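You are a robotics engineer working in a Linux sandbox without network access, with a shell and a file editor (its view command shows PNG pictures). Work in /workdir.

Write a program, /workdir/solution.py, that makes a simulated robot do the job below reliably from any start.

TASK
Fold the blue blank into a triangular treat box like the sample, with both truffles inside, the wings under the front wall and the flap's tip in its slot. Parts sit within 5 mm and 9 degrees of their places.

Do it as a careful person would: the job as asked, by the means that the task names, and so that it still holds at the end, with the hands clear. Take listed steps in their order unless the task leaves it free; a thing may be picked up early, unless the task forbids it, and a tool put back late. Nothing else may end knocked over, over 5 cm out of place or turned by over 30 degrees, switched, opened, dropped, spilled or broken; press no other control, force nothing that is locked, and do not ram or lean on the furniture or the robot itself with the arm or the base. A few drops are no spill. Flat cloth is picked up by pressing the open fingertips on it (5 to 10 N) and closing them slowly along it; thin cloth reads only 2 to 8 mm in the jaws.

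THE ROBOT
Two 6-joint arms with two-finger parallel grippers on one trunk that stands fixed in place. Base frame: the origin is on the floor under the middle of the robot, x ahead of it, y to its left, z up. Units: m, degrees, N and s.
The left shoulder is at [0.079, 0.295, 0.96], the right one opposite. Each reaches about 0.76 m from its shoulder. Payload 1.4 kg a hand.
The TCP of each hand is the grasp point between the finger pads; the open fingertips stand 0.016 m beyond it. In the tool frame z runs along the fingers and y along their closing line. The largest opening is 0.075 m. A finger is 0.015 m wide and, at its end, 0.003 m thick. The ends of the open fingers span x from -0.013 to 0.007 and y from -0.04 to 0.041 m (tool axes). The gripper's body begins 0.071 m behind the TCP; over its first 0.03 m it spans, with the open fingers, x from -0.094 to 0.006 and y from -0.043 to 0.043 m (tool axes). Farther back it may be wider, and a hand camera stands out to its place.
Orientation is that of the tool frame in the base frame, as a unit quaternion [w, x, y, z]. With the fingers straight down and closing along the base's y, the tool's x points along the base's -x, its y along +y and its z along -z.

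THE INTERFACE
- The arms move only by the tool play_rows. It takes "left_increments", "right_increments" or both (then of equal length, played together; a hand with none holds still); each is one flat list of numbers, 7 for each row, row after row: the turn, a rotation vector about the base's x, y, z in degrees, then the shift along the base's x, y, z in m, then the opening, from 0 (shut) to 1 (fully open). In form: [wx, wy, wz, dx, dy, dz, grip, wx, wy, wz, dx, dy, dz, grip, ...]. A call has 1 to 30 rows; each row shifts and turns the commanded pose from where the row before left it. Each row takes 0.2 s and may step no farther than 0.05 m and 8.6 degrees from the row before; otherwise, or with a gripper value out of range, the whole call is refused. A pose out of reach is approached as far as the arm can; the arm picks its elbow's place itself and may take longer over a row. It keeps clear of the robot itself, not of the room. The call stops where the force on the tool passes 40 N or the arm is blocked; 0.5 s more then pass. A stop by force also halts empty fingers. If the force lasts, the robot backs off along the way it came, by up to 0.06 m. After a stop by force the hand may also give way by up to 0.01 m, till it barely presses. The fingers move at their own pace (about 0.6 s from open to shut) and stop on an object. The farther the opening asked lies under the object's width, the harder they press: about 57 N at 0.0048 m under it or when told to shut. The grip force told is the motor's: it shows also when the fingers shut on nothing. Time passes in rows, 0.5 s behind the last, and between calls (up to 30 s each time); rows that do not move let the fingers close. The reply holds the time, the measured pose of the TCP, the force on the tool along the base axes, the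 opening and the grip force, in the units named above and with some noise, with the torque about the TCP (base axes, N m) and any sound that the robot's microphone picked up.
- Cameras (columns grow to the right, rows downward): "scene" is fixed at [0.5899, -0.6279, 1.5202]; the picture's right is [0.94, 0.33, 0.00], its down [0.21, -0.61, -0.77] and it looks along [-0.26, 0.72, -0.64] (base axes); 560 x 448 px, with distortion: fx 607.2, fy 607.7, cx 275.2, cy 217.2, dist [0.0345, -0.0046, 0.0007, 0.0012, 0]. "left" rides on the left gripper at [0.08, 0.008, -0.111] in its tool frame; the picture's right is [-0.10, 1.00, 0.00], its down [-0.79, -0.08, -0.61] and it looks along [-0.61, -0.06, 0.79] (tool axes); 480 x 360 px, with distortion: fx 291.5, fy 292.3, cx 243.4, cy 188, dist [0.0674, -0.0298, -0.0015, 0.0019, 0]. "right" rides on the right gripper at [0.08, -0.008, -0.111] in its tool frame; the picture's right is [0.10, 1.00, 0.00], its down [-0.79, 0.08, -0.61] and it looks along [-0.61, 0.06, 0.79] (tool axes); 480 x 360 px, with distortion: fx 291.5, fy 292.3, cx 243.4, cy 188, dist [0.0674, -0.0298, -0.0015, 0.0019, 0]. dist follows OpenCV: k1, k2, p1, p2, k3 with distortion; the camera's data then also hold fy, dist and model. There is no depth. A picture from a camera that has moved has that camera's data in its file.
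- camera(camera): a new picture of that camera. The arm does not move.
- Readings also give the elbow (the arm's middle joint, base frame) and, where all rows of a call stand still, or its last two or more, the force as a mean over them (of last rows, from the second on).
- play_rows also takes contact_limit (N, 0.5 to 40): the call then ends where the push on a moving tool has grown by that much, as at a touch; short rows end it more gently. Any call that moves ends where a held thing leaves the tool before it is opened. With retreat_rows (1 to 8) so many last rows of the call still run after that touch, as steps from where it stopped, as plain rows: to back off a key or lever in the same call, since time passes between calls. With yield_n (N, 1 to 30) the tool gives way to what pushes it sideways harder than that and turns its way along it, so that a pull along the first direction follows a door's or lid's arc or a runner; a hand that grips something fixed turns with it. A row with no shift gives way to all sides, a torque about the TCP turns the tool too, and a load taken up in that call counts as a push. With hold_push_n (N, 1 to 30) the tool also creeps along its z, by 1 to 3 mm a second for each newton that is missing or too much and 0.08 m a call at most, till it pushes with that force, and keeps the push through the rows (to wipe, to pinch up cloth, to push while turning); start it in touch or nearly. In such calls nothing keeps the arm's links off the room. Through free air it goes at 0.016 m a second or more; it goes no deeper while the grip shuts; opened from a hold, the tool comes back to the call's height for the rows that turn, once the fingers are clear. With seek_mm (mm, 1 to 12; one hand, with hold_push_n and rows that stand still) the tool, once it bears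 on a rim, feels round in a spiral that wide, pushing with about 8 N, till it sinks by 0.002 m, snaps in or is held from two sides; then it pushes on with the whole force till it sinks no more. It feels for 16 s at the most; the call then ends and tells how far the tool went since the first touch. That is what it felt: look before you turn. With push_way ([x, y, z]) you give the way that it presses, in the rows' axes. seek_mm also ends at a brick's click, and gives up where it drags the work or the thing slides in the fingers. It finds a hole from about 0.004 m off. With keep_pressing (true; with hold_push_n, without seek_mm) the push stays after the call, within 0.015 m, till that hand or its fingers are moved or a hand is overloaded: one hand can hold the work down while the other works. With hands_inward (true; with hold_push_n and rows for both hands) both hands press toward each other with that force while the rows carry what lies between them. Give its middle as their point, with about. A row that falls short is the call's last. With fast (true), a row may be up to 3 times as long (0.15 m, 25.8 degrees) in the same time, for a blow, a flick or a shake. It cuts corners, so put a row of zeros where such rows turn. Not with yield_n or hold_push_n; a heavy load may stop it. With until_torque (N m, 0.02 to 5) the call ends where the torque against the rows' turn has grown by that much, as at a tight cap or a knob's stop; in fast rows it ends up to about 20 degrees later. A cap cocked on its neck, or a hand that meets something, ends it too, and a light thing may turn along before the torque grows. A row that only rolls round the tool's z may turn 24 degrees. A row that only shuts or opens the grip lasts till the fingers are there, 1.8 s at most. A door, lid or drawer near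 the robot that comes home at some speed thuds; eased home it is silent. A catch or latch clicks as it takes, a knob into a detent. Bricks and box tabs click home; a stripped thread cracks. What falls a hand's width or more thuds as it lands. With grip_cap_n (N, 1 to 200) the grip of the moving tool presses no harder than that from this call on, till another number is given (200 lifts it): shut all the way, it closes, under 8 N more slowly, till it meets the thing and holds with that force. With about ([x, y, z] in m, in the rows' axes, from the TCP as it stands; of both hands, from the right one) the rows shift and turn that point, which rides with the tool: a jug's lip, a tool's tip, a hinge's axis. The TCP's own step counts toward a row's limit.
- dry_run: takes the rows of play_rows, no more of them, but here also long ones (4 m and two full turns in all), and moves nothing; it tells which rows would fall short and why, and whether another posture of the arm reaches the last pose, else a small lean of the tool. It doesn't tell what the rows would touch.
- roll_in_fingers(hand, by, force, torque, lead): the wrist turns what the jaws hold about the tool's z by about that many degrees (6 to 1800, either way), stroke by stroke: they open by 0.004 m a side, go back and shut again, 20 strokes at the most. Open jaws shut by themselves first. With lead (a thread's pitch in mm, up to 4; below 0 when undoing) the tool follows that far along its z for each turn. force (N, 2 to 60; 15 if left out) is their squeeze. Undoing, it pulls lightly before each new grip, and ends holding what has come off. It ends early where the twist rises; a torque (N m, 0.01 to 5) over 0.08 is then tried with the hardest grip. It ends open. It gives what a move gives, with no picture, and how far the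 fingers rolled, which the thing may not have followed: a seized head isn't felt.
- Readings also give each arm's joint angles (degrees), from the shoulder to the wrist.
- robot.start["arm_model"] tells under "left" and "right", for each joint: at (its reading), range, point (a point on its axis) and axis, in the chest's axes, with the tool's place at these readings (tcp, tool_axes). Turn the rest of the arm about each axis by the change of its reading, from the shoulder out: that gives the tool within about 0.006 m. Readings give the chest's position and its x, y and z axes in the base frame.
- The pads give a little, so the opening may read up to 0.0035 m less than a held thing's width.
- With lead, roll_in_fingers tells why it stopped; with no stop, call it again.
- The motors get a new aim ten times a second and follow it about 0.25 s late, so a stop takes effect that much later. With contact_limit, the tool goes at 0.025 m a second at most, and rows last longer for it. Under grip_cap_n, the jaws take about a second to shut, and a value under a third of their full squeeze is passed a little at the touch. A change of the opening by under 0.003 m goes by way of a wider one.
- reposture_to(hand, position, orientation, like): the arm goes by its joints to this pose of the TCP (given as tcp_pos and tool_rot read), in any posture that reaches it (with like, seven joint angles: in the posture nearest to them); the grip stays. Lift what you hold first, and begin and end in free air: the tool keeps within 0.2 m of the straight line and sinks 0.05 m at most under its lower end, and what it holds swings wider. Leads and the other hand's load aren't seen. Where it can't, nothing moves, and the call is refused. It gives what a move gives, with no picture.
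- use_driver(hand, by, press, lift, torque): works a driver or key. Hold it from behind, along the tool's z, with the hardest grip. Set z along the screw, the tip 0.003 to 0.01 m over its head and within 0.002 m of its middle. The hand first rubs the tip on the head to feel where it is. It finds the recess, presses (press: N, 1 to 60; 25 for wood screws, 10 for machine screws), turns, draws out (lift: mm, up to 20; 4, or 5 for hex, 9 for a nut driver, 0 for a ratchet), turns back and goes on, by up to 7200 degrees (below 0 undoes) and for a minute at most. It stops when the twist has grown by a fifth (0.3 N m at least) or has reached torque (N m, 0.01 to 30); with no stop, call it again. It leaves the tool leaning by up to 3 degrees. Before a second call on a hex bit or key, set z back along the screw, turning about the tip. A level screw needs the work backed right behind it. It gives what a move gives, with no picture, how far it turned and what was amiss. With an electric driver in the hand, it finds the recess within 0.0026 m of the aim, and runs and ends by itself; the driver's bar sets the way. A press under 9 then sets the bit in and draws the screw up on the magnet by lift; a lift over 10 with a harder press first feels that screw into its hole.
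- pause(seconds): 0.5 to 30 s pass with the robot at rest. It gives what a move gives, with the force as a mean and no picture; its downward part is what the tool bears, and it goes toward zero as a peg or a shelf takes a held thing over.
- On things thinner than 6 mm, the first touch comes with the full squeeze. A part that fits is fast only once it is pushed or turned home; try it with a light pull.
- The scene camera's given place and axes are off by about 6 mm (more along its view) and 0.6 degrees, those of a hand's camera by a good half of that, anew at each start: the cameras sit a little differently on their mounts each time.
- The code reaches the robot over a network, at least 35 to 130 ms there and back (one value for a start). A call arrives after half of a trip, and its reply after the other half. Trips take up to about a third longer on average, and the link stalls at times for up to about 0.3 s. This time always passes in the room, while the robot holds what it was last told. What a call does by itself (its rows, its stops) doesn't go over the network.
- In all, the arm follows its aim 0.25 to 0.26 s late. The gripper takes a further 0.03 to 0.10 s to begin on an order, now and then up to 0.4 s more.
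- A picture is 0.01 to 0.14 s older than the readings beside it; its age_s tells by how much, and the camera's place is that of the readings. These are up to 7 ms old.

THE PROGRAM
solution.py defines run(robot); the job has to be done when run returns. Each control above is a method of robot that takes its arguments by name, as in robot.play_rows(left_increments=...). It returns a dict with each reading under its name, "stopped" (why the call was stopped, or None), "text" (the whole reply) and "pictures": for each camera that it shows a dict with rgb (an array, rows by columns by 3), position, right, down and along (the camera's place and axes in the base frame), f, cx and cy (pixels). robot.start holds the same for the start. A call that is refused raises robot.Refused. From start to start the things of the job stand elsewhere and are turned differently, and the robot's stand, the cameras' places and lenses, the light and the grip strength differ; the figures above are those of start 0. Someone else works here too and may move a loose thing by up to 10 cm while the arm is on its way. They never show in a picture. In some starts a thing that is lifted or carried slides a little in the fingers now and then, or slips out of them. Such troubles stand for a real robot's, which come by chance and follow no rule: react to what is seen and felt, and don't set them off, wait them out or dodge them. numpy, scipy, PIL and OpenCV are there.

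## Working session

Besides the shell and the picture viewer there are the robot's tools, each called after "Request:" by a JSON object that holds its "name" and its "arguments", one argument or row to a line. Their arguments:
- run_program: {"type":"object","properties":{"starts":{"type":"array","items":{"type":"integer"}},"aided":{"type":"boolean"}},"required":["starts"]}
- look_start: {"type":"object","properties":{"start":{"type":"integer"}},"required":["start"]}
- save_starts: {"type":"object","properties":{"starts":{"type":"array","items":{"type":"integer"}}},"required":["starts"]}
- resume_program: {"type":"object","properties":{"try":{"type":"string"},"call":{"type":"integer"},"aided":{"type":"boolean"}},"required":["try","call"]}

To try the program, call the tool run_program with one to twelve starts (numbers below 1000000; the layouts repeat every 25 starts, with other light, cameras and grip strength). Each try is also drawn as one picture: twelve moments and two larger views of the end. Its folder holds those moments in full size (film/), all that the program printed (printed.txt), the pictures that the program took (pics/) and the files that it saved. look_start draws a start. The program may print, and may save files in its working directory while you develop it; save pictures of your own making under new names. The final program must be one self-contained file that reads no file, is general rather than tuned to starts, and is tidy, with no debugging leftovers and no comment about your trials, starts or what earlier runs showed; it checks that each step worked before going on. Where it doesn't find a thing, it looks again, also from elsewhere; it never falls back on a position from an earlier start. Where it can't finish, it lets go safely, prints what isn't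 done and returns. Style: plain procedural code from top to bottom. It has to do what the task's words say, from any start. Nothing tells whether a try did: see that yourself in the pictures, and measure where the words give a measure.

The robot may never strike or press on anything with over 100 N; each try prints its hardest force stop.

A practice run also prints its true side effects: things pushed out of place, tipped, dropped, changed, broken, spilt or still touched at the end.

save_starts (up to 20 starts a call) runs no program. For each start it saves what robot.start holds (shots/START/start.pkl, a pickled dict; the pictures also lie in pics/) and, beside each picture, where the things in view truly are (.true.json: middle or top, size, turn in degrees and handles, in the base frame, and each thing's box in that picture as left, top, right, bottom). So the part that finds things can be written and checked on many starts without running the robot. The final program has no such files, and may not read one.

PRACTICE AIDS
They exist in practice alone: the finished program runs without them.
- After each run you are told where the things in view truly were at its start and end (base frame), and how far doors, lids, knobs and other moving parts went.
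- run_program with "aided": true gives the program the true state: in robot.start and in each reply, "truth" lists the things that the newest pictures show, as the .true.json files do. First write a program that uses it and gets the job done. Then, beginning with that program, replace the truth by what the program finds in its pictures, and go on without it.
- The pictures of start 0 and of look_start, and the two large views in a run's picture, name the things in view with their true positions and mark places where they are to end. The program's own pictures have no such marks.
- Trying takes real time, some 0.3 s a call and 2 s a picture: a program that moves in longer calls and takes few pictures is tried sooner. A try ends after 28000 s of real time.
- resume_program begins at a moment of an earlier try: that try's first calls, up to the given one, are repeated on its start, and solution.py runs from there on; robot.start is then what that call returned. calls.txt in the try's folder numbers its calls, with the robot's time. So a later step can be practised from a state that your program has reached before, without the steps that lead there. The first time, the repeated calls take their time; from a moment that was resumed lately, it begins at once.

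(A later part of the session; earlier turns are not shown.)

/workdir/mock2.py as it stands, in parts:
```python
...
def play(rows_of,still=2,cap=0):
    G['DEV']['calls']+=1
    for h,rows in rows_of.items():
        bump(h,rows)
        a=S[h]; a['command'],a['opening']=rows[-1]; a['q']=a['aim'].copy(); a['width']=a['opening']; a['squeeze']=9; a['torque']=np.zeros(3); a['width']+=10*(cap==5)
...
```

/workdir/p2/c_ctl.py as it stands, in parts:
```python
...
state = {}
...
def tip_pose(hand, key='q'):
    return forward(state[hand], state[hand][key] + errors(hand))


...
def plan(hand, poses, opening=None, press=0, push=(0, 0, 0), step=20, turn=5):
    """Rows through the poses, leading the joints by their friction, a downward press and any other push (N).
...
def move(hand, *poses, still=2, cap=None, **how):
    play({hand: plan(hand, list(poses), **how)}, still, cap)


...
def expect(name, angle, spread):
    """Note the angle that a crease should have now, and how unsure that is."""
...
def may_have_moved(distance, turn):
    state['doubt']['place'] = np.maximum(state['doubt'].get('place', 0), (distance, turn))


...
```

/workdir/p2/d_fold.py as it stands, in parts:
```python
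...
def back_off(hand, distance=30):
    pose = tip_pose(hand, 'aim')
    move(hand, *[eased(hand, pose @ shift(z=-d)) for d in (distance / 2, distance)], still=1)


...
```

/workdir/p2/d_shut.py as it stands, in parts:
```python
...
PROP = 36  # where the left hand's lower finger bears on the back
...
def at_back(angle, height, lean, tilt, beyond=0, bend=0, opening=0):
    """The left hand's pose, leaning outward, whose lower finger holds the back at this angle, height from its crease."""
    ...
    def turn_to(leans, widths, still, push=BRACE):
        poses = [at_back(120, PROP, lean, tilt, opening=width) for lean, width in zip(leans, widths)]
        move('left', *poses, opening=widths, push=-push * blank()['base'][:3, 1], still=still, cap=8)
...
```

```bash
cd /workdir; cat p2/d_fold.py
```

```text
# ---------------------------------------------------------------- creasing, with the left hand
# The fingers close across the crease: the inner one is on the parent's side, the outer one
# beyond the panel. Lean is their turn about the crease, tilt their slant along it.

TILTS = (8, 12, 16, 20, 25, 30, 35, 40)
JAW_STEP = 3.5  # smaller changes of the opening go by way of a wider one
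LENGTH = {'front': 68, 'back': 73, 'flap': 44.5, 'tip': 9.1, 'left end': 58.4, 'right end': 58.4}


def outward(H):
    """+1 if the frame's y points away from the left shoulder, else -1."""
    return 1 if H[:2, 1] @ (H[:2, 3] - state['left']['point'][0][:2]) > 0 else -1


def fingers(H, x, y, z, lean, tilt, side):
    return H @ shift(x, y, z) @ turn_y(-lean) @ turn_z(90 * side) @ turn_y(-tilt) @ DOWN


def astride(name, inner, y, lean, opening, tilt, lift=0):
    """The pose with the inner fingertip at x = inner on the parent, pressed flat on the table."""
    H = blank()['base'] @ CREASE[name]
    return fingers(H, inner + opening / 2 * cos(lean), y, lift + 0.04 * tilt + opening / 2 * sin(lean), lean, tilt, outward(H))


def view_of(hand, point, height, lean=0):
    """A pose at that height which has the point in the free part of the hand camera's picture."""
    def pose(tilt):
        far = (height / cos(lean) - 32 * sin(tilt)) / (cos(tilt) - 0.35 * sin(tilt))
        return (shift(*point) @ turn_z(heading(hand, point)[0] + lean) @ turn_x(lean) @ turn_y(-tilt) @ DOWN
                @ shift(0.35 * far - 32, 0, -far))
    return pose(choose(hand, lambda tilt: [pose(tilt)], range(8, 50, 4), 'a view'))


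def survey(hand='left', opening=FULL_OPENING):
    """Look at the whole blank from above; if need be from other sides too, searching ever wider."""
    for higher, lean, *wider in ((0, 0, 60, 25), (25, 20, 130, 50), (90, 0, 130, 180), (90, -20, 200, 180), (150, 0, 0, 0)):
        travel(hand, view_of(hand, blank()['base'][:3, 3], free_height() + higher, lean), opening)
        if look(hand):
            return
        may_have_moved(*wider)
    raise Trouble('the blank is not to be seen')


def back_off(hand, distance=30):
    pose = tip_pose(hand, 'aim')
    move(hand, *[eased(hand, pose @ shift(z=-d)) for d in (distance / 2, distance)], still=1)


def aim(hand, pose, opening):
    """Go to a pose near the blank and look from there; pose() follows the estimate."""
    for _ in range(3):
        travel(hand, eased(hand, pose()), opening)
        if not look(hand):
            may_have_moved(30, 12)
            survey(hand, opening)
        elif np.linalg.norm(gap(tip_pose(hand), pose())[:3]) < 20:
            return
    raise Trouble('the blank does not stay in view')


def pushed(spot, way, angle):
    """How the flat blank moves in its own frame when its edge is pushed at spot until it has turned by angle."""
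    middle, gyration = np.array([0, 11]), 75
    lever = (spot[0] - middle[0]) * sin(way) - (spot[1] - middle[1]) * cos(way)
    pivot = shift(*(middle + gyration ** 2 / lever * np.array([-sin(way), cos(way)])))
    return pivot @ turn_z(np.sign(lever) * angle) @ inv(pivot)


def place_of(T):
    return np.array([*T[:2, 3], np.degrees(np.arctan2(T[1, 0], T[0, 0]))])


def push_flat(cost):
    """Push an edge of the flat blank along the table with a finger's inner face, to the place of least cost."""
    edges = [((50, -90), 180), ((38, -103), 90), ((50, 95), 180), ((25, 134.2), -137)]
    edges += [((86, -37.8), 120), ((84, 14), -120)] if max(map(angle_of, ENDS)) < 4 else []
    edges += [((-x, y), 180 - way) for (x, y), way in edges]
    pushes = sorted(((spot, way, angle) for spot, way in edges for angle in (10, 20, 32)
                     if apply(blank()['base'], (spot[0] - 10 * cos(way), spot[1] - 10 * sin(way), 0))[0] > state['home'][0] - 85),
                    key=lambda push: cost(place_of(blank()['base'] @ pushed(*push))))

    def poses(option):
        (spot, way, angle), lean, tilt = option
        edge = shift(*spot) @ turn_z(way + 180)
        side = outward(blank()['base'] @ pushed(spot, way, angle / 2) @ edge)
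        stops = [(0, 10, 35), (0, 10, 0)] + [(a, -12 * (a > 0), 0) for a in np.linspace(0, angle, 5)]
        return [fingers(blank()['base'] @ pushed(spot, way, a) @ edge, x - 20 * cos(lean), 0, z + 20 * sin(lean), -lean, tilt, side)
                for a, x, z in stops]
    options = [(push, lean, tilt) for push in pushes[:12] for lean, tilt in ((10, 10), (10, 25), (28, 10), (28, 25), (10, 40))]
    option = choose('left', poses, options, 'the blank')
    aim('left', lambda: poses(option)[0], 40)
    move('left', *poses(option)[1:], press=5, step=8)
    state['estimate'][PLACE] = way_to(place_of(blank()['base'] @ pushed(*option[0])))[-1]
    may_have_moved(20 + option[0][2] / 2, 8 + option[0][2] / 2)
    survey()


def lift_poses(name, y, tilt):
    return [astride(name, 0, y, lean, LENGTH[name], tilt) for lean in (0, 28, 56)]


def lift(name, y):
    """First fold of a flat panel: catch its edge against the pinned crease and lean the hand over."""
    length = LENGTH[name]
    tilt = choose('left', lambda t: lift_poses(name, y, t), TILTS, 'the ' + name)
    opening = min(FULL_OPENING, length + 6)
    inner, lean = length + 2.5 - opening, -0.5
    aim('left', lambda: astride(name, inner, y, 0, opening, tilt, 35 + height_of(name)), opening)
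    move('left', astride(name, inner, y, lean, opening, tilt, 6))
    settle('left')
    for _ in range(7):
        pressed = astride(name, inner, y, lean, opening, tilt)
        move('left', pressed, press=20, still=3)
        uneven = state['left']['torque'] @ crease(name)[:3, 1] / (0.01 * opening) - 0.1
        st('down %.1f %.2f' % (lean, uneven), name=name)
        if abs(uneven) < 0.3:
            break
        lean -= np.clip(uneven * 0.75, -0.8, 0.8)
    for cap, still in ((5, 6), (9, 2)):
        try:
            grip('left', opening - 15, still, cap)
        except Slipped:
            move('left', pressed, press=20, cap=5)
        st('caught', name=name)
        if state['left']['width'] < opening - 2.5:
            break
    inner, poses = length - 0.5 - state['left']['width'], []
    for angle in np.arange(8, 57, 8):
        x, z = length * cos(angle) - min(inner, 0), length * sin(angle)
        poses.append(astride(name, inner, y, lean + np.degrees(np.arctan2(z, x)), np.hypot(x, z) - max(inner, 0), tilt))
    move('left', *poses, press=20, turn=8.4, still=0, cap=10)
    st('leaned', cam='left', name=name)
    move('left', poses[-1], opening=min(FULL_OPENING, state['left']['width'] + 10), still=1)
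    back_off('left')
    expect(name, rest_angle(angle), 10)
    may_have_moved(8, 4)


def check_pinch(name):
    arm = state['left']
    if arm['width'] < 0.1 and arm['squeeze'] < 1.12 * arm['empty squeeze']:
        state['doubt'][name] = 20
        raise Trouble('the fingers missed the ' + name)


def slope_of(*names):
    return sum(angle_of(n) for n in names)


def at_tip(way, tilt, drop=0, spot=None):
    """The pose that pinches the tip near its crease, the fingers at this angle to the table."""
    H = crease('tip') @ turn_y(slope_of('back', 'flap')) @ shift(z=-drop)
    spot = way if spot is None else spot
    return fingers(H, 3.5 * cos(spot), 0, 3.5 * sin(spot), way - 90, tilt, outward(H))


def inspect_tip(expected):
    """Look at the tip nearly edge-on, where its angle shows best."""
    def pose(tilt):
        return at_tip(min(130, slope_of('back', 'flap') + expected + 22), tilt) @ shift(z=-35)
    tilt = choose('left', lambda t: [pose(t)], TILTS, 'the tip')
    state['doubt'].update(flap=8, back=6)
    aim('left', lambda: pose(tilt), 30)
    expect('tip', expected, 25)
    if not look('left'):
        raise Trouble('the tip is not to be seen')
    expect('tip', angle_of('tip'), 0.5)


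def bend_tip():
    """Pinch the tip, which stands off the table, and turn it up over the flap."""
    def around(tilt):
        return at_tip(first, tilt, spot=slope_of('back', 'flap', 'tip'))
    first, deepest = max(42, slope_of('back', 'flap', 'tip')), 130
    drop = crease('tip')[2, 3] - TABLE - 6
    tilt = choose('left', lambda t: [around(t) @ shift(z=-20), around(t), at_tip(deepest, t, drop)], TILTS, 'the tip')
    aim('left', lambda: around(tilt) @ shift(z=-35), 30)
    move('left', around(tilt) @ shift(z=-12), opening=16, step=10)
    settle('left')
    look('left')
    move('left', around(tilt), step=5)
    settle('left')
    st('around', cam='left', name='tip')
    grip('left', 0)
    st('pinched', cam='left', name='tip')
    check_pinch('tip')
    move('left', *[at_tip(first + (deepest - first) * t, tilt, drop * min(1, 1.5 * t)) for t in np.linspace(0.1, 1, 12)], turn=8)
    st('rolled', cam='left', name='tip')
    move('left', *[at_tip(deepest - 40 * t, tilt, drop * (1 - t)) for t in np.linspace(0.2, 1, 5)], turn=8, still=1)
    let_go(10)
    expect('tip', rest_angle(deepest), 20)
    may_have_moved(10, 5)


def held(name, depth, y, angle, tilt, side, place=None, lag=0):
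    """The pose that pinches a panel at this angle, depth from its crease; lag turns the hand on about the pinch."""
    moved = np.eye(4) if place is None else shift(place[0], place[1], TABLE) @ turn_z(place[2]) @ inv(blank()['base'])
    return fingers(moved @ crease(name), depth * cos(angle), y, depth * sin(angle), angle - 90 + lag, tilt, side)


def reach_for(name, length, y, angle, tilt, side):
    """The pose from which the fingers slide over a raised panel's edge."""
    return held(name, length, y, angle_of(name), tilt, side, lag=angle - angle_of(name)) @ shift(z=-8)


def pinch(name, length, y, tilt, side, angle):
    """Take a raised panel by its edge, bringing it to the given angle; gives the depth of the pinch from the crease."""
    def approach():
        now = angle_of(name)
        slant, inset = angle - now, min(14, (length * sin(now) - 6) / sin(angle))
        return held(name, length - inset / cos(slant), y, now, tilt, side, lag=slant), inset * np.tan(np.radians(abs(slant))), inset / cos(slant)
    aim('left', lambda: approach()[0] @ shift(z=-45), 30)
    pose, spread, inset = approach()
    across = np.sign(angle - angle_of(name)) * np.sign(pose[:3, 1] @ crease(name)[:3, 0])
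    pose = pose @ shift(y=across * spread / 2)
    move('left', pose @ shift(z=-15), pose, opening=spread + 14, step=10)
    settle('left', 1.5)
    st('around', cam='left', name=name)
    depth = length - inset
    steps = [held(name, depth, y, a, tilt, side, lag=angle - a) for a in np.linspace(angle_of(name), angle, 4)]
    move('left', *steps, opening=[spread + 3, max(spread / 2, 0), 0, 0], step=30, still=3)
    st('pinched', cam='left', name=name)
    check_pinch(name)
    return depth


def let_go(opening):
    grip('left', opening, still=2)
    back_off('left')


def fold(name, depths):
    """Pinch a lifted panel and bend it over; the table holds the base."""
    side, length, start = outward(crease(name)), LENGTH[name], max(52, angle_of(name))
    deepest, tilt = choose('left', lambda option: [reach_for(name, length, 0, start, option[1], side)] + [
        held(name, length - 14, 0, a, option[1], side) for a in (start, 90, option[0])],
        [(deepest, tilt) for deepest in depths for tilt in TILTS], 'the ' + name)
    depth = pinch(name, length, 0, tilt, side, start)
    move('left', *[held(name, depth, 0, a, tilt, side) for a in np.linspace(start, deepest, 14)], press=1, turn=8, still=3)
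    st('folded', cam='left', name=name)
    move('left', *[held(name, depth, 0, a, tilt, side) for a in np.linspace(deepest, rest_angle(deepest), 10)], turn=8)
    let_go(14)
    expect(name, rest_angle(deepest), 6)
    may_have_moved(12, 6)


def way_to(place, count=8):
    now = state['estimate'][PLACE]
    return np.linspace(now, (*place[:2], now[2] + wrap(place[2] - now[2])), count)


def carry(place, ends=ENDS):
    """Pinch a standing end behind its wing and slide the blank toward a place, as far as the arm can in one grip."""
    def poses(option):
        share, angle, tilt, name, y, side = option
        return [reach_for(name, 46, y, angle_of(name), tilt, side)] + [
            held(name, 32, y, a, tilt, side, stop) for a, stop in zip([angle_of(name)] + [angle] * share, way_to(place, 7))]
    options = [(share, angle, tilt, name, 11 * back, side * back) for share in (6, 5, 4, 3) for angle in (100, 90, 110)
               for tilt, side in ((0, 1), (12, 1), (25, -1), (35, -1)) for name, back in zip(ENDS, (-1, 1))
               if name in ends and angle_of(name) > 60]
    share, angle, tilt, name, y, side = choose('left', poses, options, 'the blank\'s next place')
    depth = pinch(name, 46, y, tilt, side, angle_of(name))
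    stops = way_to(place, 13)[:2 * share + 1]
    move('left', *[held(name, depth, y, angle, tilt, side, stop) for stop in stops], turn=6, step=10)
    state['estimate'][PLACE] = stops[-1]
    let_go(12)
    may_have_moved(15, 8)


def raise_wall(name):
    """Pinch the near end and tip the base over a long wall's crease; the table holds that wall."""
    def poses(option):
        deepest, turn, tilt, side = option
        place = state['estimate'][PLACE] + (0, 0, turn)
        H = panel_frames(place, np.zeros(len(FOLDS)))['base'] @ CREASE[name]
        return [reach_for('left end', 46, -11, angle_of('left end'), tilt, side), held('left end', 32, -11, 97, tilt, side)] + [
            H @ turn_y(a) @ inv(H) @ held('left end', 32, -11, 97, tilt, side, place) for a in np.linspace(0, deepest, 8)]
    depths, grips = ((54,), ((12, -1), (22, -1))) if name == 'back' else ((66, 58), ((35, 1), (45, 1), (0, -1), (-10, -1)))
    options = [(deepest, turn, *hold) for deepest in depths for turn in (0, 8, -8, 16, -16) for hold in grips]
    deepest, turn, tilt, side = option = choose('left', poses, options, 'the ' + name)
    pinch('left end', 46, -11, tilt, side, angle_of('left end'))
    path = poses(option)[1:]
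    move('left', *path, turn=8)
    st('tipped %s' % (option,), cam='left')
    move('left', *path[:0:-1], turn=8)
    state['estimate'][PLACE] += (0, 0, turn)
    let_go(12)
    expect(name, rest_angle(deepest), 8)
    may_have_moved(10, 5)


def on_wing(name, angle, end_angle):
    """The pose that pinches a wing, the fingers pointing down its crease, with the wing and its end at these angles."""
    end = PANELS[name][0]
    H = crease(end) @ turn_y(-end_angle) @ inv(CREASE[end]) @ CREASE[name]
    up = np.sign(H[2, 1])
    return H @ turn_y(-angle) @ shift(16, up * 9) @ turn_x(-90 * up) @ DOWN @ turn_y(6)


def fold_wing(name):
    """Pinch the wing of a standing end and roll it inward, pressing the blank on the table so that it stays.

    The end leans outward meanwhile, or the wing's corner would meet the base."""
    end = PANELS[name][0]

    def poses(deepest):
        first, rest = angle_of(name), rest_angle(deepest)
        keys = np.array([(first, angle_of(end)), (max(first, 50), angle_of(end)), (125, 73), (deepest, 73), (125, 75), (rest + 4, 100)])
        return [on_wing(name, *keys[0]) @ shift(z=-22), on_wing(name, *keys[0])] + [
            on_wing(name, *key) for a, b in zip(keys, keys[1:]) for key in np.linspace(a, b, 2 + int(np.linalg.norm(b - a) / 8))[1:]]
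    deepest = choose('left', poses, (158, 152, 146, 140), 'the ' + name)
    aim('left', lambda: poses(deepest)[0] @ shift(z=-23), 24)
    path = poses(deepest)
    move('left', *path[:2], opening=16, step=10)
    settle('left', 1.5)
    st('around %s' % (deepest,), cam='left', name=name)
    grip('left', 0)
    st('pinched', name=name)
    check_pinch(name)
    k = int(np.argmin([np.abs(p - on_wing(name, deepest, 73)).max() for p in path]))
    move('left', *path[1:k + 1], press=8, turn=8.4, still=2)
    st('rolled %d' % deepest, cam='left', name=name)
    move('left', *path[k + 1:], press=8, turn=8.4, still=0)
    move('left', path[-1], still=1)
    st('back', cam='left', name=name)
    let_go(14)
    expect(name, rest_angle(deepest) - 4, 8)
    state['doubt'][end] = 2
    may_have_moved(15, 10)


def scoop_path(name, deepest):
    """Where the inner finger pins the parent, the (lean, opening) of each row, and the angle reached."""
    length, first = LENGTH[name], angle_of(name)
    pinned = min(FULL_OPENING - 4 - length * cos(first), max(length + 3, 28))
    deepest = min(deepest, np.degrees(np.arccos(max(-1, (1 - pinned) / length))))
    keys = [(2, pinned + max(0, length * cos(first)) + 4)]
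    for angle in np.arange(first + 10, 100, 10):
        x, z = pinned + length * cos(angle), length * sin(angle)
        lean = np.degrees(np.arctan2(z, x) - np.arcsin(length * sin(first) / np.hypot(x, z)))
        if first < 55 and angle - lean < 62:
            keys.append((lean, x * cos(lean) + z * sin(lean) - 2))
    touch = max(6, min(pinned, length) / 2)
    for x, z in ((0, min(12, length / 2)), (touch * cos(deepest), touch * sin(deepest) + (CARD / 2 if name != 'tip' else -1))):
        keys.append((np.degrees(np.arctan2(z, pinned + x)), np.hypot(z, pinned + x)))
    leans, openings = np.array(keys[::-1]).T
    steps = np.linspace(openings[-1], openings[0], 1 + max(2, int((openings[-1] - openings[0]) / JAW_STEP)))
    return pinned, list(zip(np.interp(steps, np.maximum.accumulate(openings), leans), steps)), deepest


def scoop(name, y, deepest):
    """Pin the parent with one finger and sweep a raised panel over with the other."""
    def poses(tilt):
        pinned, rows, _ = scoop_path(name, deepest)
        return [astride(name, -pinned, y, *row, tilt) for row in (rows[0], max(rows))]
    tilt = choose('left', poses, TILTS, 'the ' + name)
    aim('left', lambda: shift(z=height_of(name) + 25) @ poses(tilt)[0], FULL_OPENING)
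    pinned, rows, reached = scoop_path(name, deepest)
    path, openings = [astride(name, -pinned, y, *row, tilt) for row in rows], [row[1] for row in rows]
    move('left', shift(z=6) @ path[0], opening=openings[0], step=12)
    settle('left')
    move('left', path[0], press=10, still=1)
    st('pinned %.0f reach %.0f' % (pinned, reached), name=name)
    move('left', *path[1:], opening=openings[1:], press=10, turn=4, still=4, cap=6)
    st('scooped', cam='left', name=name)
    move('left', *path[-3::-2], path[0], opening=openings[-3::-2] + openings[:1], press=10, turn=8, still=1)
    move('left', eased('left', shift(z=max(height_of(name), LENGTH[name]) + 15) @ path[0]), still=0)
    expect(name, max(angle_of(name), rest_angle(reached)), 6)
    may_have_moved(6, 3)
```

```bash
cd /workdir; cat p2/d_shut.py p2/d_fill.py
```

```text
# ---------------------------------------------------------------- closing the box, with both hands
# The right hand's two fingertips push the front, the left hand pushes the back against them.

RIDGE = 72.2  # from the back's crease
PROP = 36  # where the left hand's lower finger bears on the back
BRACE = 2.5  # N with which the hands hold the walls shut


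def polar(length, angle):
    return length * np.array([cos(angle), sin(angle)])


def at_front(angle, beyond=0, tilt=42):
    """The right hand's pose whose two open fingers hold the front at this angle."""
    x, z = polar(68, angle) - polar(min(27, 68 * sin(angle) - 5), max(126 - tilt, angle)) + polar(CARD / 2, angle - 90)
    return crease('front') @ shift(x - beyond, 0, z) @ turn_z(180) @ turn_y(-tilt) @ DOWN @ shift(x=7)


def at_back(angle, height, lean, tilt, beyond=0, bend=0, opening=0):
    """The left hand's pose, leaning outward, whose lower finger holds the back at this angle, height from its crease."""
    face = max(107 - lean, angle + bend)
    end = polar(RIDGE, angle) + polar(LENGTH['flap'], angle + bend)
    x, z = end - polar(RIDGE + LENGTH['flap'] - height, face) + polar(CARD / 2 + 3 * max(0, sin(180 - lean - face)), face - 90)
    x, z = (x, z) - polar(opening / 2, -lean)
    return fingers(crease('back'), x - beyond, 0, z, -lean, tilt, outward(crease('back')))


def sweep_back(deepest=111):
    """The right hand pins the base while the left bends the raised back over with its shut fingers."""
    def pin():
        return blank()['base'] @ shift(0, -18, 0.5) @ turn_z(90) @ turn_y(-39) @ DOWN

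    def under(angle, tilts, beyond=0):
        height, lean, tilt = (np.interp(angle, (24, 64), ends) for ends in ((104, 62), (34, 60), tilts))
        return at_back(angle, height, lean, tilt, beyond)

    def before():
        return under(angle_of('back'), tilts, -12)
    rest = rest_angle(deepest)
    tilts = choose('left', lambda t: [under(20, t, -12), under(rest - 8, t, -25), under(64, t), under(deepest, t)],
                   [(first, last) for first in TILTS for last in TILTS if last >= first], 'the back')
    aim('right', lambda: shift(z=90) @ pin() @ shift(z=-40), 30)
    move('right', pin() @ shift(z=-50), pin() @ shift(z=-8), opening=0, step=12)
    settle('right', 1.5)
    move('right', pin(), press=9)
    st('pinned', 'right', cam='right')
    aim('left', lambda: shift(z=45) @ before(), 30)
    move('left', shift(z=25) @ before(), before(), opening=0, step=10)
    settle('left', 1.5)
    st('before', cam='left', name='back')
    move('left', *[under(a, tilts) for a in np.linspace(angle_of('back'), deepest, 16)], still=3)
    st('swept', cam='left', name='back')
    move('left', *[under(a, tilts) for a in np.linspace(deepest, rest - 8, 10)], under(rest - 8, tilts, -25), still=0)
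    move('left', eased('left', shift(z=50) @ tip_pose('left', 'aim')), still=0)
    expect('back', rest, 6)
    move('right', pin() @ shift(z=-10), pin() @ shift(z=-70))
    may_have_moved(8, 4)


def flap_sweep(first, last):
    """Lean and opening with which the left hand's upper finger holds the flap at angles from first to last."""
    keys = []
    for angle in np.linspace(first, last, 25):
        x, z = polar(RIDGE - PROP, 120) + polar(22, 120 + angle) + polar(CARD / 2, 30 + angle) - polar(CARD / 2, 30)
        keys.append((angle, np.degrees(np.arctan2(z, -x)), np.hypot(x, z)))
    return np.array(keys)


def shut_walls():
    """Both hands push the walls up by their top edges, which cannot lift the blank, and then shut them from lower down."""
    def left(tilt):
        return at_back(angle_of('back'), 96, 8, tilt, -10)

    def right(tilt):
        return at_front(angle_of('front'), -8, tilt)
    tilt = choose('left', lambda t: [shift(z=45) @ left(t), left(t), at_back(100, PROP, 60, t), at_back(120, PROP, 25, t, opening=32)], TILTS, 'the back')
    slant = choose('right', lambda t: [right(t), at_front(120, 3, t)], (42, 45), 'the front')
    aim('right', lambda: shift(z=105) @ right(slant), FULL_OPENING)
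    move('right', shift(z=40) @ right(slant), right(slant))
    aim('left', lambda: shift(z=45) @ left(tilt), 30)
    move('left', shift(z=30) @ left(tilt), left(tilt), opening=0, step=10)
    settle('left', 1.5)
    move('right', right(slant))
    settle('right', 1.5)
    st('before', cam='left', name='back')
    # the front's angle, the back's, where the left hand bears on it, that hand's lean, how far the flap gives, the push
    keys = np.array([(angle_of('front'), angle_of('back'), 96, 8, 0, 0), (38, 86, 96, 12, 6, 0), (50, 95, 70, 50, 0, 0.4),
                     (72, 102, 45, 60, 0, 0.9), (100, 110, PROP, 60, 0, 1.5), (120, 120, PROP, 60, 0, BRACE)])
    across = blank()['base'][:3, 1]
    for first, last in zip(keys, keys[1:]):
        rows = {hand: [] for hand in HANDS}
        for front, *back, bend, push in np.linspace(first, last, 7)[1:]:
            rows['right'] += plan('right', [at_front(front, 0, slant)], push=push * across, step=30, turn=8)
            rows['left'] += plan('left', [at_back(*back, tilt, bend=bend)], push=-push * across, step=30, turn=8)
        play(rows, still=0)
        st('pushed L %s %s R %s' % (where('left', 'back'), (inv(crease('back')) @ tip_pose('left', 'aim'))[:3, 3], (inv(crease('front')) @ tip_pose('right', 'aim'))[:3, 3]), 'right', cam='right', name='front')
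    for name, angle in (('front', 120), ('back', 120), ('left wing', 90), ('right wing', 90)):
        expect(name, angle, 3)
    return tilt


def shut_flap(tilt):
    """The left hand opens along the back, turns its upper finger over the ridge and shuts till the tip clicks."""
    def turn_to(leans, widths, still, push=BRACE):
        poses = [at_back(120, PROP, lean, tilt, opening=width) for lean, width in zip(leans, widths)]
        move('left', *poses, opening=widths, push=-push * blank()['base'][:3, 1], still=still, cap=8)
    keys = flap_sweep(0, 120)
    turn_to([63] * 7 + [60, 55, 50, 45], np.minimum(np.arange(1, 12) / 7, 1) * keys[0, 2], 2)
    st('spread', cam='right', name='back')
    widths = np.arange(keys[0, 2], 33, -JAW_STEP)[1:]
    state['sounds'] = ''
    turn_to(np.interp(widths, keys[::-1, 2], keys[::-1, 1]), widths, 3)
    st('flap', cam='right', name='back')
    for width in np.arange(widths[-1], 16, -JAW_STEP)[1:]:
        turn_to([18], [width], 3, BRACE / 2)
        st('home', cam='right', name='back')
        if 'click' in state['sounds']:
            break
    move('right', tip_pose('right', 'aim'), still=0)
    turn_to([25], [50], 3, 0)
    back_off('left', 60)
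    back_off('right', 40)
    expect('flap', 118, 10)
    state['doubt'].update(front=10, back=10)
    may_have_moved(15, 8)


# ---------------------------------------------------------------- the truffles, with the right hand

TRUFFLE = 25
IN_DISH, IN_BOX = 14, 11  # height of a truffle's middle


def clearance(pose, opening, points):
    """How far the nearest of the points is from the fingers and the gripper's body."""
    x, y, z = apply(inv(pose), points).T
    y = np.abs(y) - opening / 2
    fingers_gap = np.max([z, x - 2 - np.minimum(6, -0.3 * z), 0.81 * (0.73 * z - 7 - x), -y, 0.95 * (y - 3 + 0.33 * z)], 0)
    return np.minimum(fingers_gap, np.max([86 + z, np.abs(x) - 100, y + opening / 2 - 43], 0)).min()


def surface_of(truffles):
    ring = [(*polar(TRUFFLE / 2, angle), z) for angle in range(0, 360, 30) for z in (0, 8)]
    return np.reshape(truffles, (-1, 1, 3)) + ring


def around_truffle(middle, tilt, lean, roll, opening, floor):
    """The pose around a truffle, raised if the fingertips would come lower than floor, and by how much."""
    pose = upright('right', middle, 0) @ inv(DOWN) @ turn_x(lean) @ turn_y(-tilt) @ DOWN @ turn_z(roll) @ shift(2.5, 0, 5.5)
    ends = [(x, y * (opening / 2 + 3), 0) for x in (-7, 2) for y in (-1, 1)]
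    raised = max(0, TABLE + floor - apply(pose, ends)[:, 2].min())
    return shift(z=raised) @ pose, raised


def hand_turns(point):
    """Tilts, leans and rolls of the right hand, as upright as its reach allows."""
    least = choose('right', lambda tilt: [upright('right', point, tilt)], range(4, 50, 4), 'the truffle')
    return [(tilt, lean, roll) for tilt in (least, least + 5) for lean in (0, 12, -12) for roll in range(-105, 106, 15)]


def truffles_in_view(picture, height):
    return gold_balls(picture, tip_pose('right') @ state['right']['mount'], height)


def is_inside(truffle):
    return (np.abs(apply(inv(blank()['base']), truffle)[:2]) < (48, 33)).all()


def loose_truffles(near, radius):
    """The truffles that the right hand's camera shows outside the box and near a point, the nearest first."""
    seen = truffles_in_view(state['robot'].camera(camera='right')['pictures']['right'], IN_DISH)
    return sorted((t for t in seen if not is_inside(t) and np.linalg.norm((t - near)[:2]) < radius), key=lambda t: np.linalg.norm(t - near))


def count_truffles():
    survey('right', 0 if holds_truffle() else FULL_OPENING)
    state['inside'] = [t for t in truffles_in_view(state['right']['picture'], IN_BOX) if is_inside(t)]
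    print('   inside', [apply(inv(blank()['base']), t) for t in state['inside']])


def find_truffle():
    """Look over the table to the right of the box, and then round it."""
    for offset in ((-25, -240), (-25, -140), (40, -300), (-25, -370), (0, -40), (80, -160), (0, 100)):
        spot = np.array([*(state['home'] + offset), TABLE])
        travel('right', view_of('right', spot, free_height()), FULL_OPENING)
        found = loose_truffles(spot, 130)
        if found:
            return found
    raise Trouble('no truffle is to be seen')


def pick_truffle():
    """Take a truffle gently, from where the camera last shows it."""
    def worth(turn):
        pose, raised = around_truffle(truffle, *turn, opening, 6.5)
        return min(7, clearance(pose, opening, obstacles)) - 2 * raised - abs(turn[2]) / 60
    opening = TRUFFLE + 14
    truffle, *others = find_truffle()
    obstacles = np.vstack([rim_points(blank()), *surface_of(others)])
    turn = choose('right', lambda t: [around_truffle(truffle, *t, opening, 6.5)[0]], sorted(hand_turns(truffle), key=worth)[::-1], 'the truffle')
    travel('right', shift(z=50) @ around_truffle(truffle, *turn, opening, 6.5)[0], opening)
    for height in (24, 0):
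        seen = loose_truffles(truffle, 20)
        print('   truffle', truffle, seen, turn, [np.array(t['centre']) * 1000 for n, t in DEV['truth'].items() if n.startswith('gold')])
        if not seen:
            raise Trouble('the truffle is not where it was')
        truffle = seen[0]
        pose = around_truffle(truffle, *turn, opening, 6.5)[0]
        move('right', shift(z=24) @ pose, shift(z=height) @ pose, step=10)
        settle('right', 1.5)
    st('around', 'right', cam='right')
    state['taken from'] = pose
    grip('right', 0, still=8)
    st('gripped', 'right', cam='right')
    move('right', shift(z=30) @ pose, step=10)
    if not holds_truffle():
        raise Trouble('the truffle is not in the fingers')


def holds_truffle():
    return state['right']['opening'] == 0 and abs(state['right']['width'] - TRUFFLE + 3) < 6


def way_into_box():
    """The choice of spot and hand turn, and the function that gives the poses from above the box down to that spot."""
    def poses(option):
        (u, v), turn = option
        return [around_truffle(apply(base(), (u * share, v, IN_BOX + 1 + z)), *turn, opening, 3)[0] for share, z in ((0.3, 50), (0.5, 25), (1, 0))]

    def worth(option):
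        path = poses(option)
        middles = [apply(pose, (-2.5, 0, -5.5)) for pose in path]
        room = min(min(clearance(pose, opening, obstacles), np.linalg.norm(obstacles - middle, axis=1).min() - TRUFFLE / 2 + 3)
                   for pose, middle in zip(path, middles))
        return min(8, room) - (middles[-1][2] - TABLE) / 2

    def base():
        return panel_frames(state['estimate'][PLACE], ())['base']
    opening, obstacles = TRUFFLE + 6, np.vstack([rim_points(blank()), *surface_of(state['inside'])])
    options = [((u, v), turn) for turn in hand_turns(base()[:3, 3]) for u in (-21, -15, 15, 21) for v in (-8, -2)]
    option = choose('right', poses, sorted(options, key=worth)[::-1], 'the box')
    print('   into', option, worth(option))
    return lambda: poses(option)


def fill():
    """Bring one more truffle into the box."""
    poses = way_into_box()
    if not holds_truffle():
        pick_truffle()
    aim('right', lambda: shift(z=30) @ poses()[0], 0)
    if not holds_truffle():
        raise Trouble('the truffle has slipped out')
    move('right', *poses()[:2], step=12)
    settle('right', 1.5)
    st('over', 'right', cam='right')
    move('right', poses()[2], step=8)
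    st('down', 'right', cam='right')
    grip('right', state['right']['width'] + 8)
    st('released', 'right', cam='right')
    move('right', *poses()[1::-1], step=12, still=0)
    count_truffles()
```

```bash
cd /workdir; cat p2/e_job.py p2/z_dev.py e25.py e26.py; cat mk2.sh out.sh; ./out.sh 170 | head -80
```

```text
# ---------------------------------------------------------------- the job


def draw_back():
    """Take both hands off the blank; the right one keeps a truffle that it holds."""
    for hand in HANDS:
        arm = state[hand]
        arm['aim'] = arm['q']
        if tip_pose(hand)[2, 3] < TABLE + free_height() - 10:
            move(hand, tip_pose(hand), opening=0 if hand == 'right' and holds_truffle() else min(FULL_OPENING, arm['width'] + 10))
            back_off(hand, 50)


def insist(what, done, step, tries=4, hand='left'):
    """Repeat a step until the pictures show that it has worked."""
    for _ in range(tries):
        if done():
            return
        try:
            step()
            state['slack'] = 1
        except Trouble as trouble:
            print('%s: %s' % (what, trouble))
            state['slack'] = 0.4
            draw_back()
            park('right' if hand == 'left' else 'left')
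            may_have_moved(30, 15)
            state['doubt'].update({name: max(6, state['doubt'].get(name, 0)) for name in FOLDS if name != 'tip'})
            survey(hand, 0 if hand == 'right' and holds_truffle() else FULL_OPENING)
    if not done():
        raise Trouble(what)


def get_bearings(hand):
    """Look at the blank from several sides, which tells how far this arm's readings are off."""
    survey(hand)
    for lean in (22, -22):
        travel(hand, view_of(hand, blank()['base'][:3, 3], free_height() - 20, lean))
        look(hand)


def find_blank():
    grip('left', 0, still=5)
    state['left']['empty squeeze'] = state['left']['squeeze']
    park('right')
    for attempt in range(3):
        picture = state['robot'].camera(camera='scene')['pictures']['scene']
        state['estimate'][PLACE] = flat_candidates(picture, camera_pose(picture))[0][1]
        try:
            get_bearings('left')
        except Trouble:
            park('left')
            continue
        x, y, _ = state['estimate'][PLACE]
        shoulder = state['left']['point'][0]
        state['home'] = np.array([min(x, 495, shoulder[0] + np.sqrt(max(0, 495 ** 2 - (y - shoulder[1]) ** 2))), y])
        return
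    raise Trouble('finding the blank')


def work_place(turn):
    """The blank's first place, its ridge this far turned from the left arm's direction."""
    return np.array([*state['home'], heading('left', state['home'])[0] + turn])


def closing_place():
    """Near the blank's first place, with the front toward the right hand and the back toward the left."""
    x, y = state['home']
    return np.array([min(x, 480), y - np.clip(y - 150, 0, 30), -26])


def askew(place):
    return wrap(place[2] - heading('left', place)[0])


def bring_to(place, distance=25, turn=10):
    for carries in range(4):
        now, slack = state['estimate'][PLACE], state['slack'] + 0.25 * carries
        if np.linalg.norm(now[:2] - place[:2]) < distance * slack and abs(wrap(now[2] - place[2])) < turn * slack:
            return
        carry(place)
        survey()


def present_ends():
    """Turn the blank until the creases of its ends point along the left arm."""
    def cost(place):
        drift = place[:2] - state['home']
        return (max(0, abs(askew(place) - 82) - 5) + max(0, np.linalg.norm(drift) - 20) / 2
                + max(0, -drift[0] - 10) + max(0, heading('left', place)[1] - 520) / 2)
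    highest = max(map(angle_of, ENDS))
    for pushes in range(8):
        if cost(state['estimate'][PLACE]) < (12 if highest < 12 else 25) * state['slack'] ** 2 + 4 * pushes:
            return
        if highest > 60:
            return bring_to(work_place(82))
        push_flat(cost)


def work_on_ends():
    """Fold the lower end one stage further."""
    present_ends()
    name = min(ENDS, key=lambda end: angle_of(end) - 3 * (end == ENDS[0]) + 100 * (angle_of(end) > 88))
    if angle_of(name) < 12:
        lift(name, 0)
    elif angle_of(name) < 55:
        fold(name, (142, 130))
    else:
        scoop(name, 0, 170)
    survey()


def work_on_wing(name, turn):
    bring_to(work_place(turn))
    fold_wing(name)
    survey()


def work_on_wall(name):
    bring_to(closing_place())
    raise_wall(name)
    survey()


def work_on_tip():
    bring_to(closing_place(), 35, 15)
    if angle_of('tip') < 25:
        bend_tip()
        inspect_tip(65)
    else:
        scoop('tip', 0, 178)
        inspect_tip(95)


def straighten_ends():
    carry(closing_place(), [min(ENDS, key=angle_of)])
    survey()


def work_on_back():
    bring_to(closing_place(), 20, 8)
    park('left')
    if not state['right']['seen']:
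        get_bearings('right')
    sweep_back()
    park('right')
    survey()


def shut_box():
    bring_to(closing_place(), 30, 12)
    park('left')
    shut_flap(shut_walls())
    park('right')
    survey()


def is_shut():
    return angle_of('back') > 110 and angle_of('flap') > 105


def fold_box():
    find_blank()
    checkpoint('found')
    insist('folding the ends', lambda: min(map(angle_of, ENDS)) > 88, work_on_ends, 16)
    checkpoint('ends')
    fold_on()


def fold_on():
    for name, turn in (('right wing', 143), ('left wing', 35)):
        insist('folding the ' + name, lambda: angle_of(name) > 62, lambda: work_on_wing(name, turn))
    checkpoint('wings')
    insist('raising the back', lambda: angle_of('back') > 14, lambda: work_on_wall('back'))
    insist('bending the tip', lambda: angle_of('tip') > 87, work_on_tip, 6)
    checkpoint('tip')
    insist('raising the front', lambda: angle_of('front') > 20, lambda: work_on_wall('front'))
    insist('setting the ends upright', lambda: min(map(angle_of, ENDS)) > 86, straighten_ends)
    checkpoint('front')
    insist('folding the back', lambda: angle_of('back') > 42, work_on_back)
    checkpoint('back')
    if len(state.setdefault('inside', [])) < 2:
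        park('left')
        count_truffles()
    insist('putting the truffles in', lambda: len(state['inside']) >= 2, fill, 6, 'right')
    checkpoint('filled')
    insist('shutting the box', is_shut, shut_box, 1)
    park('left')


# ---------------------------------------------------------------- DEV
import pickle
np.set_printoptions(precision=1, suppress=True, linewidth=200)
DEV = dict(calls=0, truth={}, n=0)
class Spy:
    def __init__(s, robot): s.robot = robot; s.start = robot.start; s.Refused = getattr(robot, 'Refused', Exception); s.note(robot.start)
    def note(s, r):
        k = 0
        for t in r.get('truth') or []:
            n = t['name'].replace('blue box blank ', '')
            if 'truffle' in n and 'dish' not in n: n += str(k); k += 1
            DEV['truth'][n] = t
        if r.get('pictures'): DEV['pic'] = r['pictures']
        if 'left_tcp_pos' in r: DEV['last'] = {k: v for k, v in r.items() if k not in ('pictures', 'truth')}
    def __getattr__(s, name):
        def f(**k):
            r = getattr(s.robot, name)(**k); DEV['calls'] += 1; s.note(r)
            t = r.get('text', '')
            if r.get('stopped'): print('   STOP', DEV['calls'], r['stopped'][:70], r['left_width'], r['left_gripper_force'])
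            for w in ('out of reach', 'click', 'thud', 'slid', 'slip'):
                if w in t: print('   !!', DEV['calls'], [l for l in t.split('\n') if w in l][0][:160])
            return r
        return f
def tr():
    T = DEV['truth']
    if 'blue box blank' not in T: return ''
    b = T['blue box blank']
    return 'T %.0f %.0f %.0f %s' % (*np.array(b['centre'][:2]) * 1000, b['yaw'], 't%.0f ' % b['tilt'] if b['tilt'] > .9 else '') + angles_line(T)
def angles_line(T):
    old = DEV.setdefault('shown', {}); new = {n: T[n]['now'] for n in FOLDS if n in T and abs(T[n]['now'] - old.get(n, 0)) > 1.2}; old.update(new)
    return ' '.join('%s=%.0f' % (short(n), a) for n, a in new.items())
def short(n): return n.replace('left ', 'L').replace('right ', 'R')
def where(h, name=None): return (inv(crease(name) if name else blank()['base']) @ tip_pose(h))[:3, 3]
def st(tag, h='left', cam=None, name=None):
    if cam: state['robot'].camera(camera=cam)
    print(' ', tag, DEV['calls'], 'w %.1f f %.1f' % (state[h]['width'], state[h]['squeeze']), 'F', np.array(DEV['last'][h + '_ft_force']), 'tip', where(h, name), tr() if cam else '')
_look = look
def draw_fit(f):
    im = cv2.resize(f['picture']['rgb'][..., ::-1], None, fx=2, fy=2, interpolation=cv2.INTER_CUBIC); cam, fr = f['view']
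    for n in NAMES: cv2.polylines(im, [np.round((project(f['picture'], cam, apply(fr[n], OUTLINE[n])) + .5) * 2 * 8 - 4).astype(np.int32)], True, (0, 255, 255), 1, cv2.LINE_AA, 3)
    good = np.zeros(len(f['pixels']), bool); good[f['found']] = np.abs(f['miss']) < 1.5
    for p, g in zip(f['pixels'], good): cv2.circle(im, tuple(np.round((p + .5) * 2).astype(int).tolist()), 2, (0, 200, 0) if g else (0, 0, 255), -1)
    return im
def errs():
    T = DEV['truth']
    return ' '.join('%s%+.0f' % (short(n), angle_of(n) - T[n]['now']) for n in FOLDS if n in T and abs(angle_of(n) - T[n]['now']) > (9 if n == 'tip' or 'wing' in n else 3.5))
def look(hand):
    import copy, gzip
    old = where(hand); state.pop('fits', None); before = copy.deepcopy({k: v for k, v in state.items() if k != 'robot'})
    ok = _look(hand); fits = state.pop('fits', [])
    f = ([f for f in fits if f['x'] is state['estimate']] or fits or [None])[-1]
    print('L' + hand[0], DEV['calls'], ok, '%d/%d b%.1f' % (f['matched'].sum(), f['shown'].sum(), f['blur']) if f else '', 'x2' * (len(fits) > 1), 'j', where(hand) - old, np.round(state['estimate'][PLACE]).astype(int),
          tr() or ' '.join('%s=%.0f' % (short(n), angle_of(n)) for n in FOLDS if abs(angle_of(n)) > 1.5), 'ERR ' + errs() if errs() else '')
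    if f: cv2.imwrite('fit_%03d.jpg' % DEV['calls'], draw_fit(f))
    pickle.dump((hand, before, DEV['pic'], DEV['truth']), gzip.open('look_%03d.pkl' % DEV['calls'], 'wb', 1))
    return ok
def checkpoint(name):
    print('CHECKPOINT', name, DEV['calls']); pickle.dump(({k: v for k, v in state.items() if k != 'robot'}, DEV), open('ck_%s.pkl' % name, 'wb'))
def begin(robot, resume=None):
    if resume:
        import glob
        a, b = pickle.load(open(glob.glob('/workdir/runs/%s_*/ck_%s.pkl' % resume)[0], 'rb')); state.update(a); DEV.update(b); state['robot'] = Spy(robot); [state[h].setdefault('press', 0) for h in HANDS]
    else: set_up(Spy(robot))
def probe(tag, name, h='left'):
    keep = {k: (state[k].copy()) for k in ('estimate', 'covariance', 'doubt')}
    rd = inv(crease(name)) @ tip_pose(h)
    state['covariance'] = state['covariance'] + np.diag([0, 0, 0, 1.5, 1, 1] * 2 + [1, 1, .3] + [0] * 8) ** 2
    ok = _look(h); state.pop('fits', None)
    T = inv(crease(name)) @ tip_pose(h); w = state[h]['width']
    def d(T):
        y = T[:3, 1] * np.sign(T[0, 1]); a, b = T[:3, 3] + y * w / 2, T[:3, 3] - y * w / 2
        return 'A %.1f %.1f B %.1f %.1f lean %.1f' % (a[0], a[2], b[0], b[2], np.degrees(np.arctan2(y[2], y[0])))
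    print(' ', tag, DEV['calls'], ok, 'w %.1f f %.1f' % (w, state[h]['squeeze']), 'F', crease(name)[:3, :3].T @ np.array(DEV['last'][h + '_ft_force']),
          'Ty %.2f' % (crease(name)[:3, 1] @ np.array(DEV['last'][h + '_torque'])), '| read', d(rd), '| cam', d(T), 'dq', (state['estimate'] - keep['estimate'])[ERRORS[h]], 'ang %.0f' % DEV['truth'].get(name, {}).get('now', -1))
    state.update(keep)
def run(robot):
    begin(robot)
    fold_box()
def run(robot):
    begin(robot, ('068', 'back'))
    fold_on()
#!/bin/bash
cd /workdir; cat p2/a_geom.py p2/b_vis.py p2/c_ctl.py p2/d_fold.py p2/d_shut.py p2/d_fill.py p2/e_job.py p2/z_dev.py $1 > solution.py; python3 -m py_compile solution.py
#!/bin/bash
d=$(ls -d /workdir/runs/* | tail -${2:-1} | head -1); echo $d; cut -c1-${1:-190} $d/printed.txt
/workdir/runs/069_start3
CHECKPOINT wings 298
CHECKPOINT tip 298
CHECKPOINT front 298
CHECKPOINT back 298
Lr 301 True 162/164 b3.7  j [-0.3  4.5 -0.3] [478  88 -16] T 476 76 -17  
   inside []
   into ((15, -2), (20, 12, -105)) -2.9887422056227706
   truffle [ 430.3 -142.6  764. ] [array([ 426.7, -142.3,  764. ])] (9, 0, 0) [array([ 424., -150.,  764.]), array([ 430., -208.,  764.])]
   truffle [ 426.7 -142.3  764. ] [array([ 425.9, -144.6,  764. ])] (9, 0, 0) [array([ 424., -150.,  764.]), array([ 430., -208.,  764.])]
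  around 312 w 39.0 f 0.2 F [1.4 0.6 1. ] tip [  14.1 -238.3    8.6] T 476 76 -17 
  gripped 314 w 24.4 f 2.5 F [0.8 1.2 1.6] tip [  14.2 -239.     8.2] T 476 76 -17 
Lr 318 True 124/139 b1.3  j [ 1.8 -0.7  1.1] [477  87 -16] T 476 76 -17  
  over 321 w 24.4 f 2.3 F [0.3 0.3 2.5] tip [10.2  0.2 32.8] T 476 76 -17 
  down 323 w 24.4 f 2.1 F [-6.2 -4.8  2. ] tip [17.7 -0.4 13.1] T 475 77 -17 
  released 325 w 32.4 f 0.1 F [-6.2 -4.3  2. ] tip [18.8  0.5 13.9] T 475 77 -17 
Lr 328 True 155/156 b1.4  j [-2.2  1.5 -0.6] [477  87 -16] T 475 77 -17  
   inside [array([ 9.7,  2.7, 11. ])]
   into ((-15, -2), (20, 0, 45)) -3.5468480464019763
   truffle [ 437.  -197.9  764. ] [array([ 432.9, -198.6,  764. ])] (9, 0, 0) [array([487.,  78., 761.]), array([ 430., -208.,  764.])]
   truffle [ 432.9 -198.6  764. ] [array([ 432.7, -199.6,  764. ])] (9, 0, 0) [array([487.,  78., 761.]), array([ 430., -208.,  764.])]
  around 341 w 39.2 f 0.0 F [-4.3 -1.   1.5] tip [  36.9 -286.3   10.3] T 475 77 -17 
  gripped 343 w 24.4 f 5.7 F [-4.6 -2.   0.1] tip [  37.  -285.9   10.3] T 475 77 -17 
Lr 346 True 119/135 b1.0 x2 j [ 1.  -2.5  0.4] [477  87 -16] T 475 77 -17  
  over 352 w 24.4 f 5.6 F [-2.  -2.2 -2.7] tip [-10.1   0.1  30.5] T 475 77 -17 
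  down 354 w 24.4 f 4.1 F [-0.2 -0.4  2.2] tip [-14.1   3.2  14.9] T 475 77 -17 
  released 356 w 32.4 f 0.2 F [1.1 0.  1.1] tip [-16.1   0.5   8.1] T 475 77 -17 
Lr 359 True 149/151 b0.9  j [ 1.3  0.9 -1.3] [477  87 -16] T 475 77 -17  
   inside [array([-3.4,  6.9, 11. ]), array([14.4,  6.3, 11. ])]
CHECKPOINT filled 359
Lr 362 True 112/134 b2.1  j [-1.   1.8  0.9] [477  87 -16] T 475 77 -17  
Ll 365 True 89/92 b1.5  j [0.7 1.8 0.5] [476  87 -16] T 475 77 -17  
  before 374 w 0.0 f 39.3 F [ 2.1 -2.   0.4] tip [84.8 -3.3 75.7] T 475 77 -17 
  pushed L [ 7.3  2.4 93.3] [ 8.9  0.  96.2] R [56.4 -0.   9.7] 376 w 75.0 f 0.0 F [-4.9 -4.1  1.7] tip [59.3 -1.1  7.1] T 476 80 -17 front=33 back=88 flap=1
  pushed L [-0.5  1.7 67.4] [-3.6  0.  69.9] R [46.7 -0.  20.1] 378 w 75.0 f 0.1 F [-1.1 -1.6 -3.4] tip [47.1 -0.9 17.1] T 478 85 -17 t1 front=42 back=101
  pushed L [-10.    3.1  50.6] [-7.7  0.  44.4] R [24.1 -0.  32.9] 380 w 75.0 f 0.1 F [-6.8 -3.9  1.1] tip [21.7 -0.1 36.7] T 481 93 -17 front=60 back=120
  pushed L [-13.3  -1.9  48.3] [-11.1   0.   34.3] R [-1.2 -0.  35.8] 382 w 75.0 f 0.0 F [-7.2 -5.9  0.9] tip [-5.4 -0.2 40.4] T 484 90 -17 front=86
  pushed L [-20.8  -3.5  46.3] [-17.4   0.   31.6] R [-14.6  -0.   31.2] 384 w 75.0 f 0.1 F [-6.7 -5.9  1.8] tip [-21.1  -1.9  37.7] T 483 82 -17 front=113 Rwing=85
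  spread 386 w 58.0 f 0.0 F [7.2 2.2 0.3] tip [-40.3  -1.2  60. ] T 480 78 -14 t1 front=120 flap=23 Rwing=89 Lwing=88
  flap 388 w 34.2 f 0.1 F [ 2.3  2.1 -2.1] tip [-36.1  -0.3  43.8] T 478 77 -17 front=119 flap=102 Rwing=88 Lwing=86
  home 390 w 30.6 f 0.9 F [-7.4  6.1  1.5] tip [-27.5  -0.8  41.3] T 481 84 -18 flap=113
   !! 391 heard: click
  home 392 w 26.0 f 46.5 F [2.2 2.8 6. ] tip [-27.   -2.4  40.2] T 481 83 -17 front=121 flap=121 Rwing=90 Lwing=88
   STOP 393 stopped in row 1 (left hand): the held thing left the tool; the comman 0.0304 4.3
shutting the box: the arm was stopped in row 1 (left hand): the held thing left the tool; the commanded pose is now the measured one
Ll 400 True 68/85 b1.8 x2 j [ -3.8 -10.4  -0.8] [482  96 -16] T 481 84 -17  ERR front-12 flap-124
Traceback (most recent call last):
  File "solution.py", line 1628, in run
    fold_on()
    ~~~~~~~^^
  File "solution.py", line 1547, in fold_on
    insist('shutting the box', is_shut, shut_box, 1)
    ~~~~~~^^^^^^^^^^^^^^^^^^^^^^^^^^^^^^^^^^^^^^^^^^
  File "solution.py", line 1391, in insist
    raise Trouble(what)
<run_path>.Trouble: shutting the box
```

```bash
cd /workdir; python - <<'E'
import re
p='p2/d_shut.py'; s=open(p).read()
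old=s[s.index("    move('right', tip_pose('right', 'aim'), still=0)\n    turn_to([25], [50], 3, 0)"):]
new='''    expect('flap', 118 if 'click' in state['sounds'] else 60, 10)
    state['doubt'].update(front=10, back=10)
    may_have_moved(15, 8)
    play({'left': plan('left', [at_back(120, PROP, 25, tilt, opening=50)], 50), 'right': plan('right', [tip_pose('right', 'aim')])})
    back_off('left', 60)
    back_off('right', 40)
'''
s=s.replace(old,new); open(p,'w').write(s)
E
cp e25.py /tmp/e25.py; cat >> p2/e_job.py <<'E'
E
./mk2.sh e25.py; python mock2.py 0 2>&1 | tail -5
```

```text
# 0 blank:(((25,134.2),-137,32),10,10) blank:(((-50,-90),0,20),10,25) left end:8 right end:8 left end:(142,8) right end:(142,12) left end:8 right end:8 left end:8 right end:8 blank's n:(6,100,25,'leftend',-11,1) right win:158 blank's n:(6,100,25,'leftend',-11,1) left wing:158 blank's n:(6,100,25,'leftend',-11,1) back:(54,8,12,-1) tip:20 tip:8 tip:8 tip:8 front:(66,0,35,1) blank's n:(6,100,0,'leftend',-11,-1) << folding the back: a pose is out of the right arm's reach [472. 150. -26.] >> back:(20,30) box:((15,-8),(32,0,-105)) box:((-15,-2),(32,12,60)) back:16 front:42 TROUBLE shutting the box [472. 150. -26.] ['fold_box:fold_on()', "fold_on:insist('shutting the box', is_"]
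```

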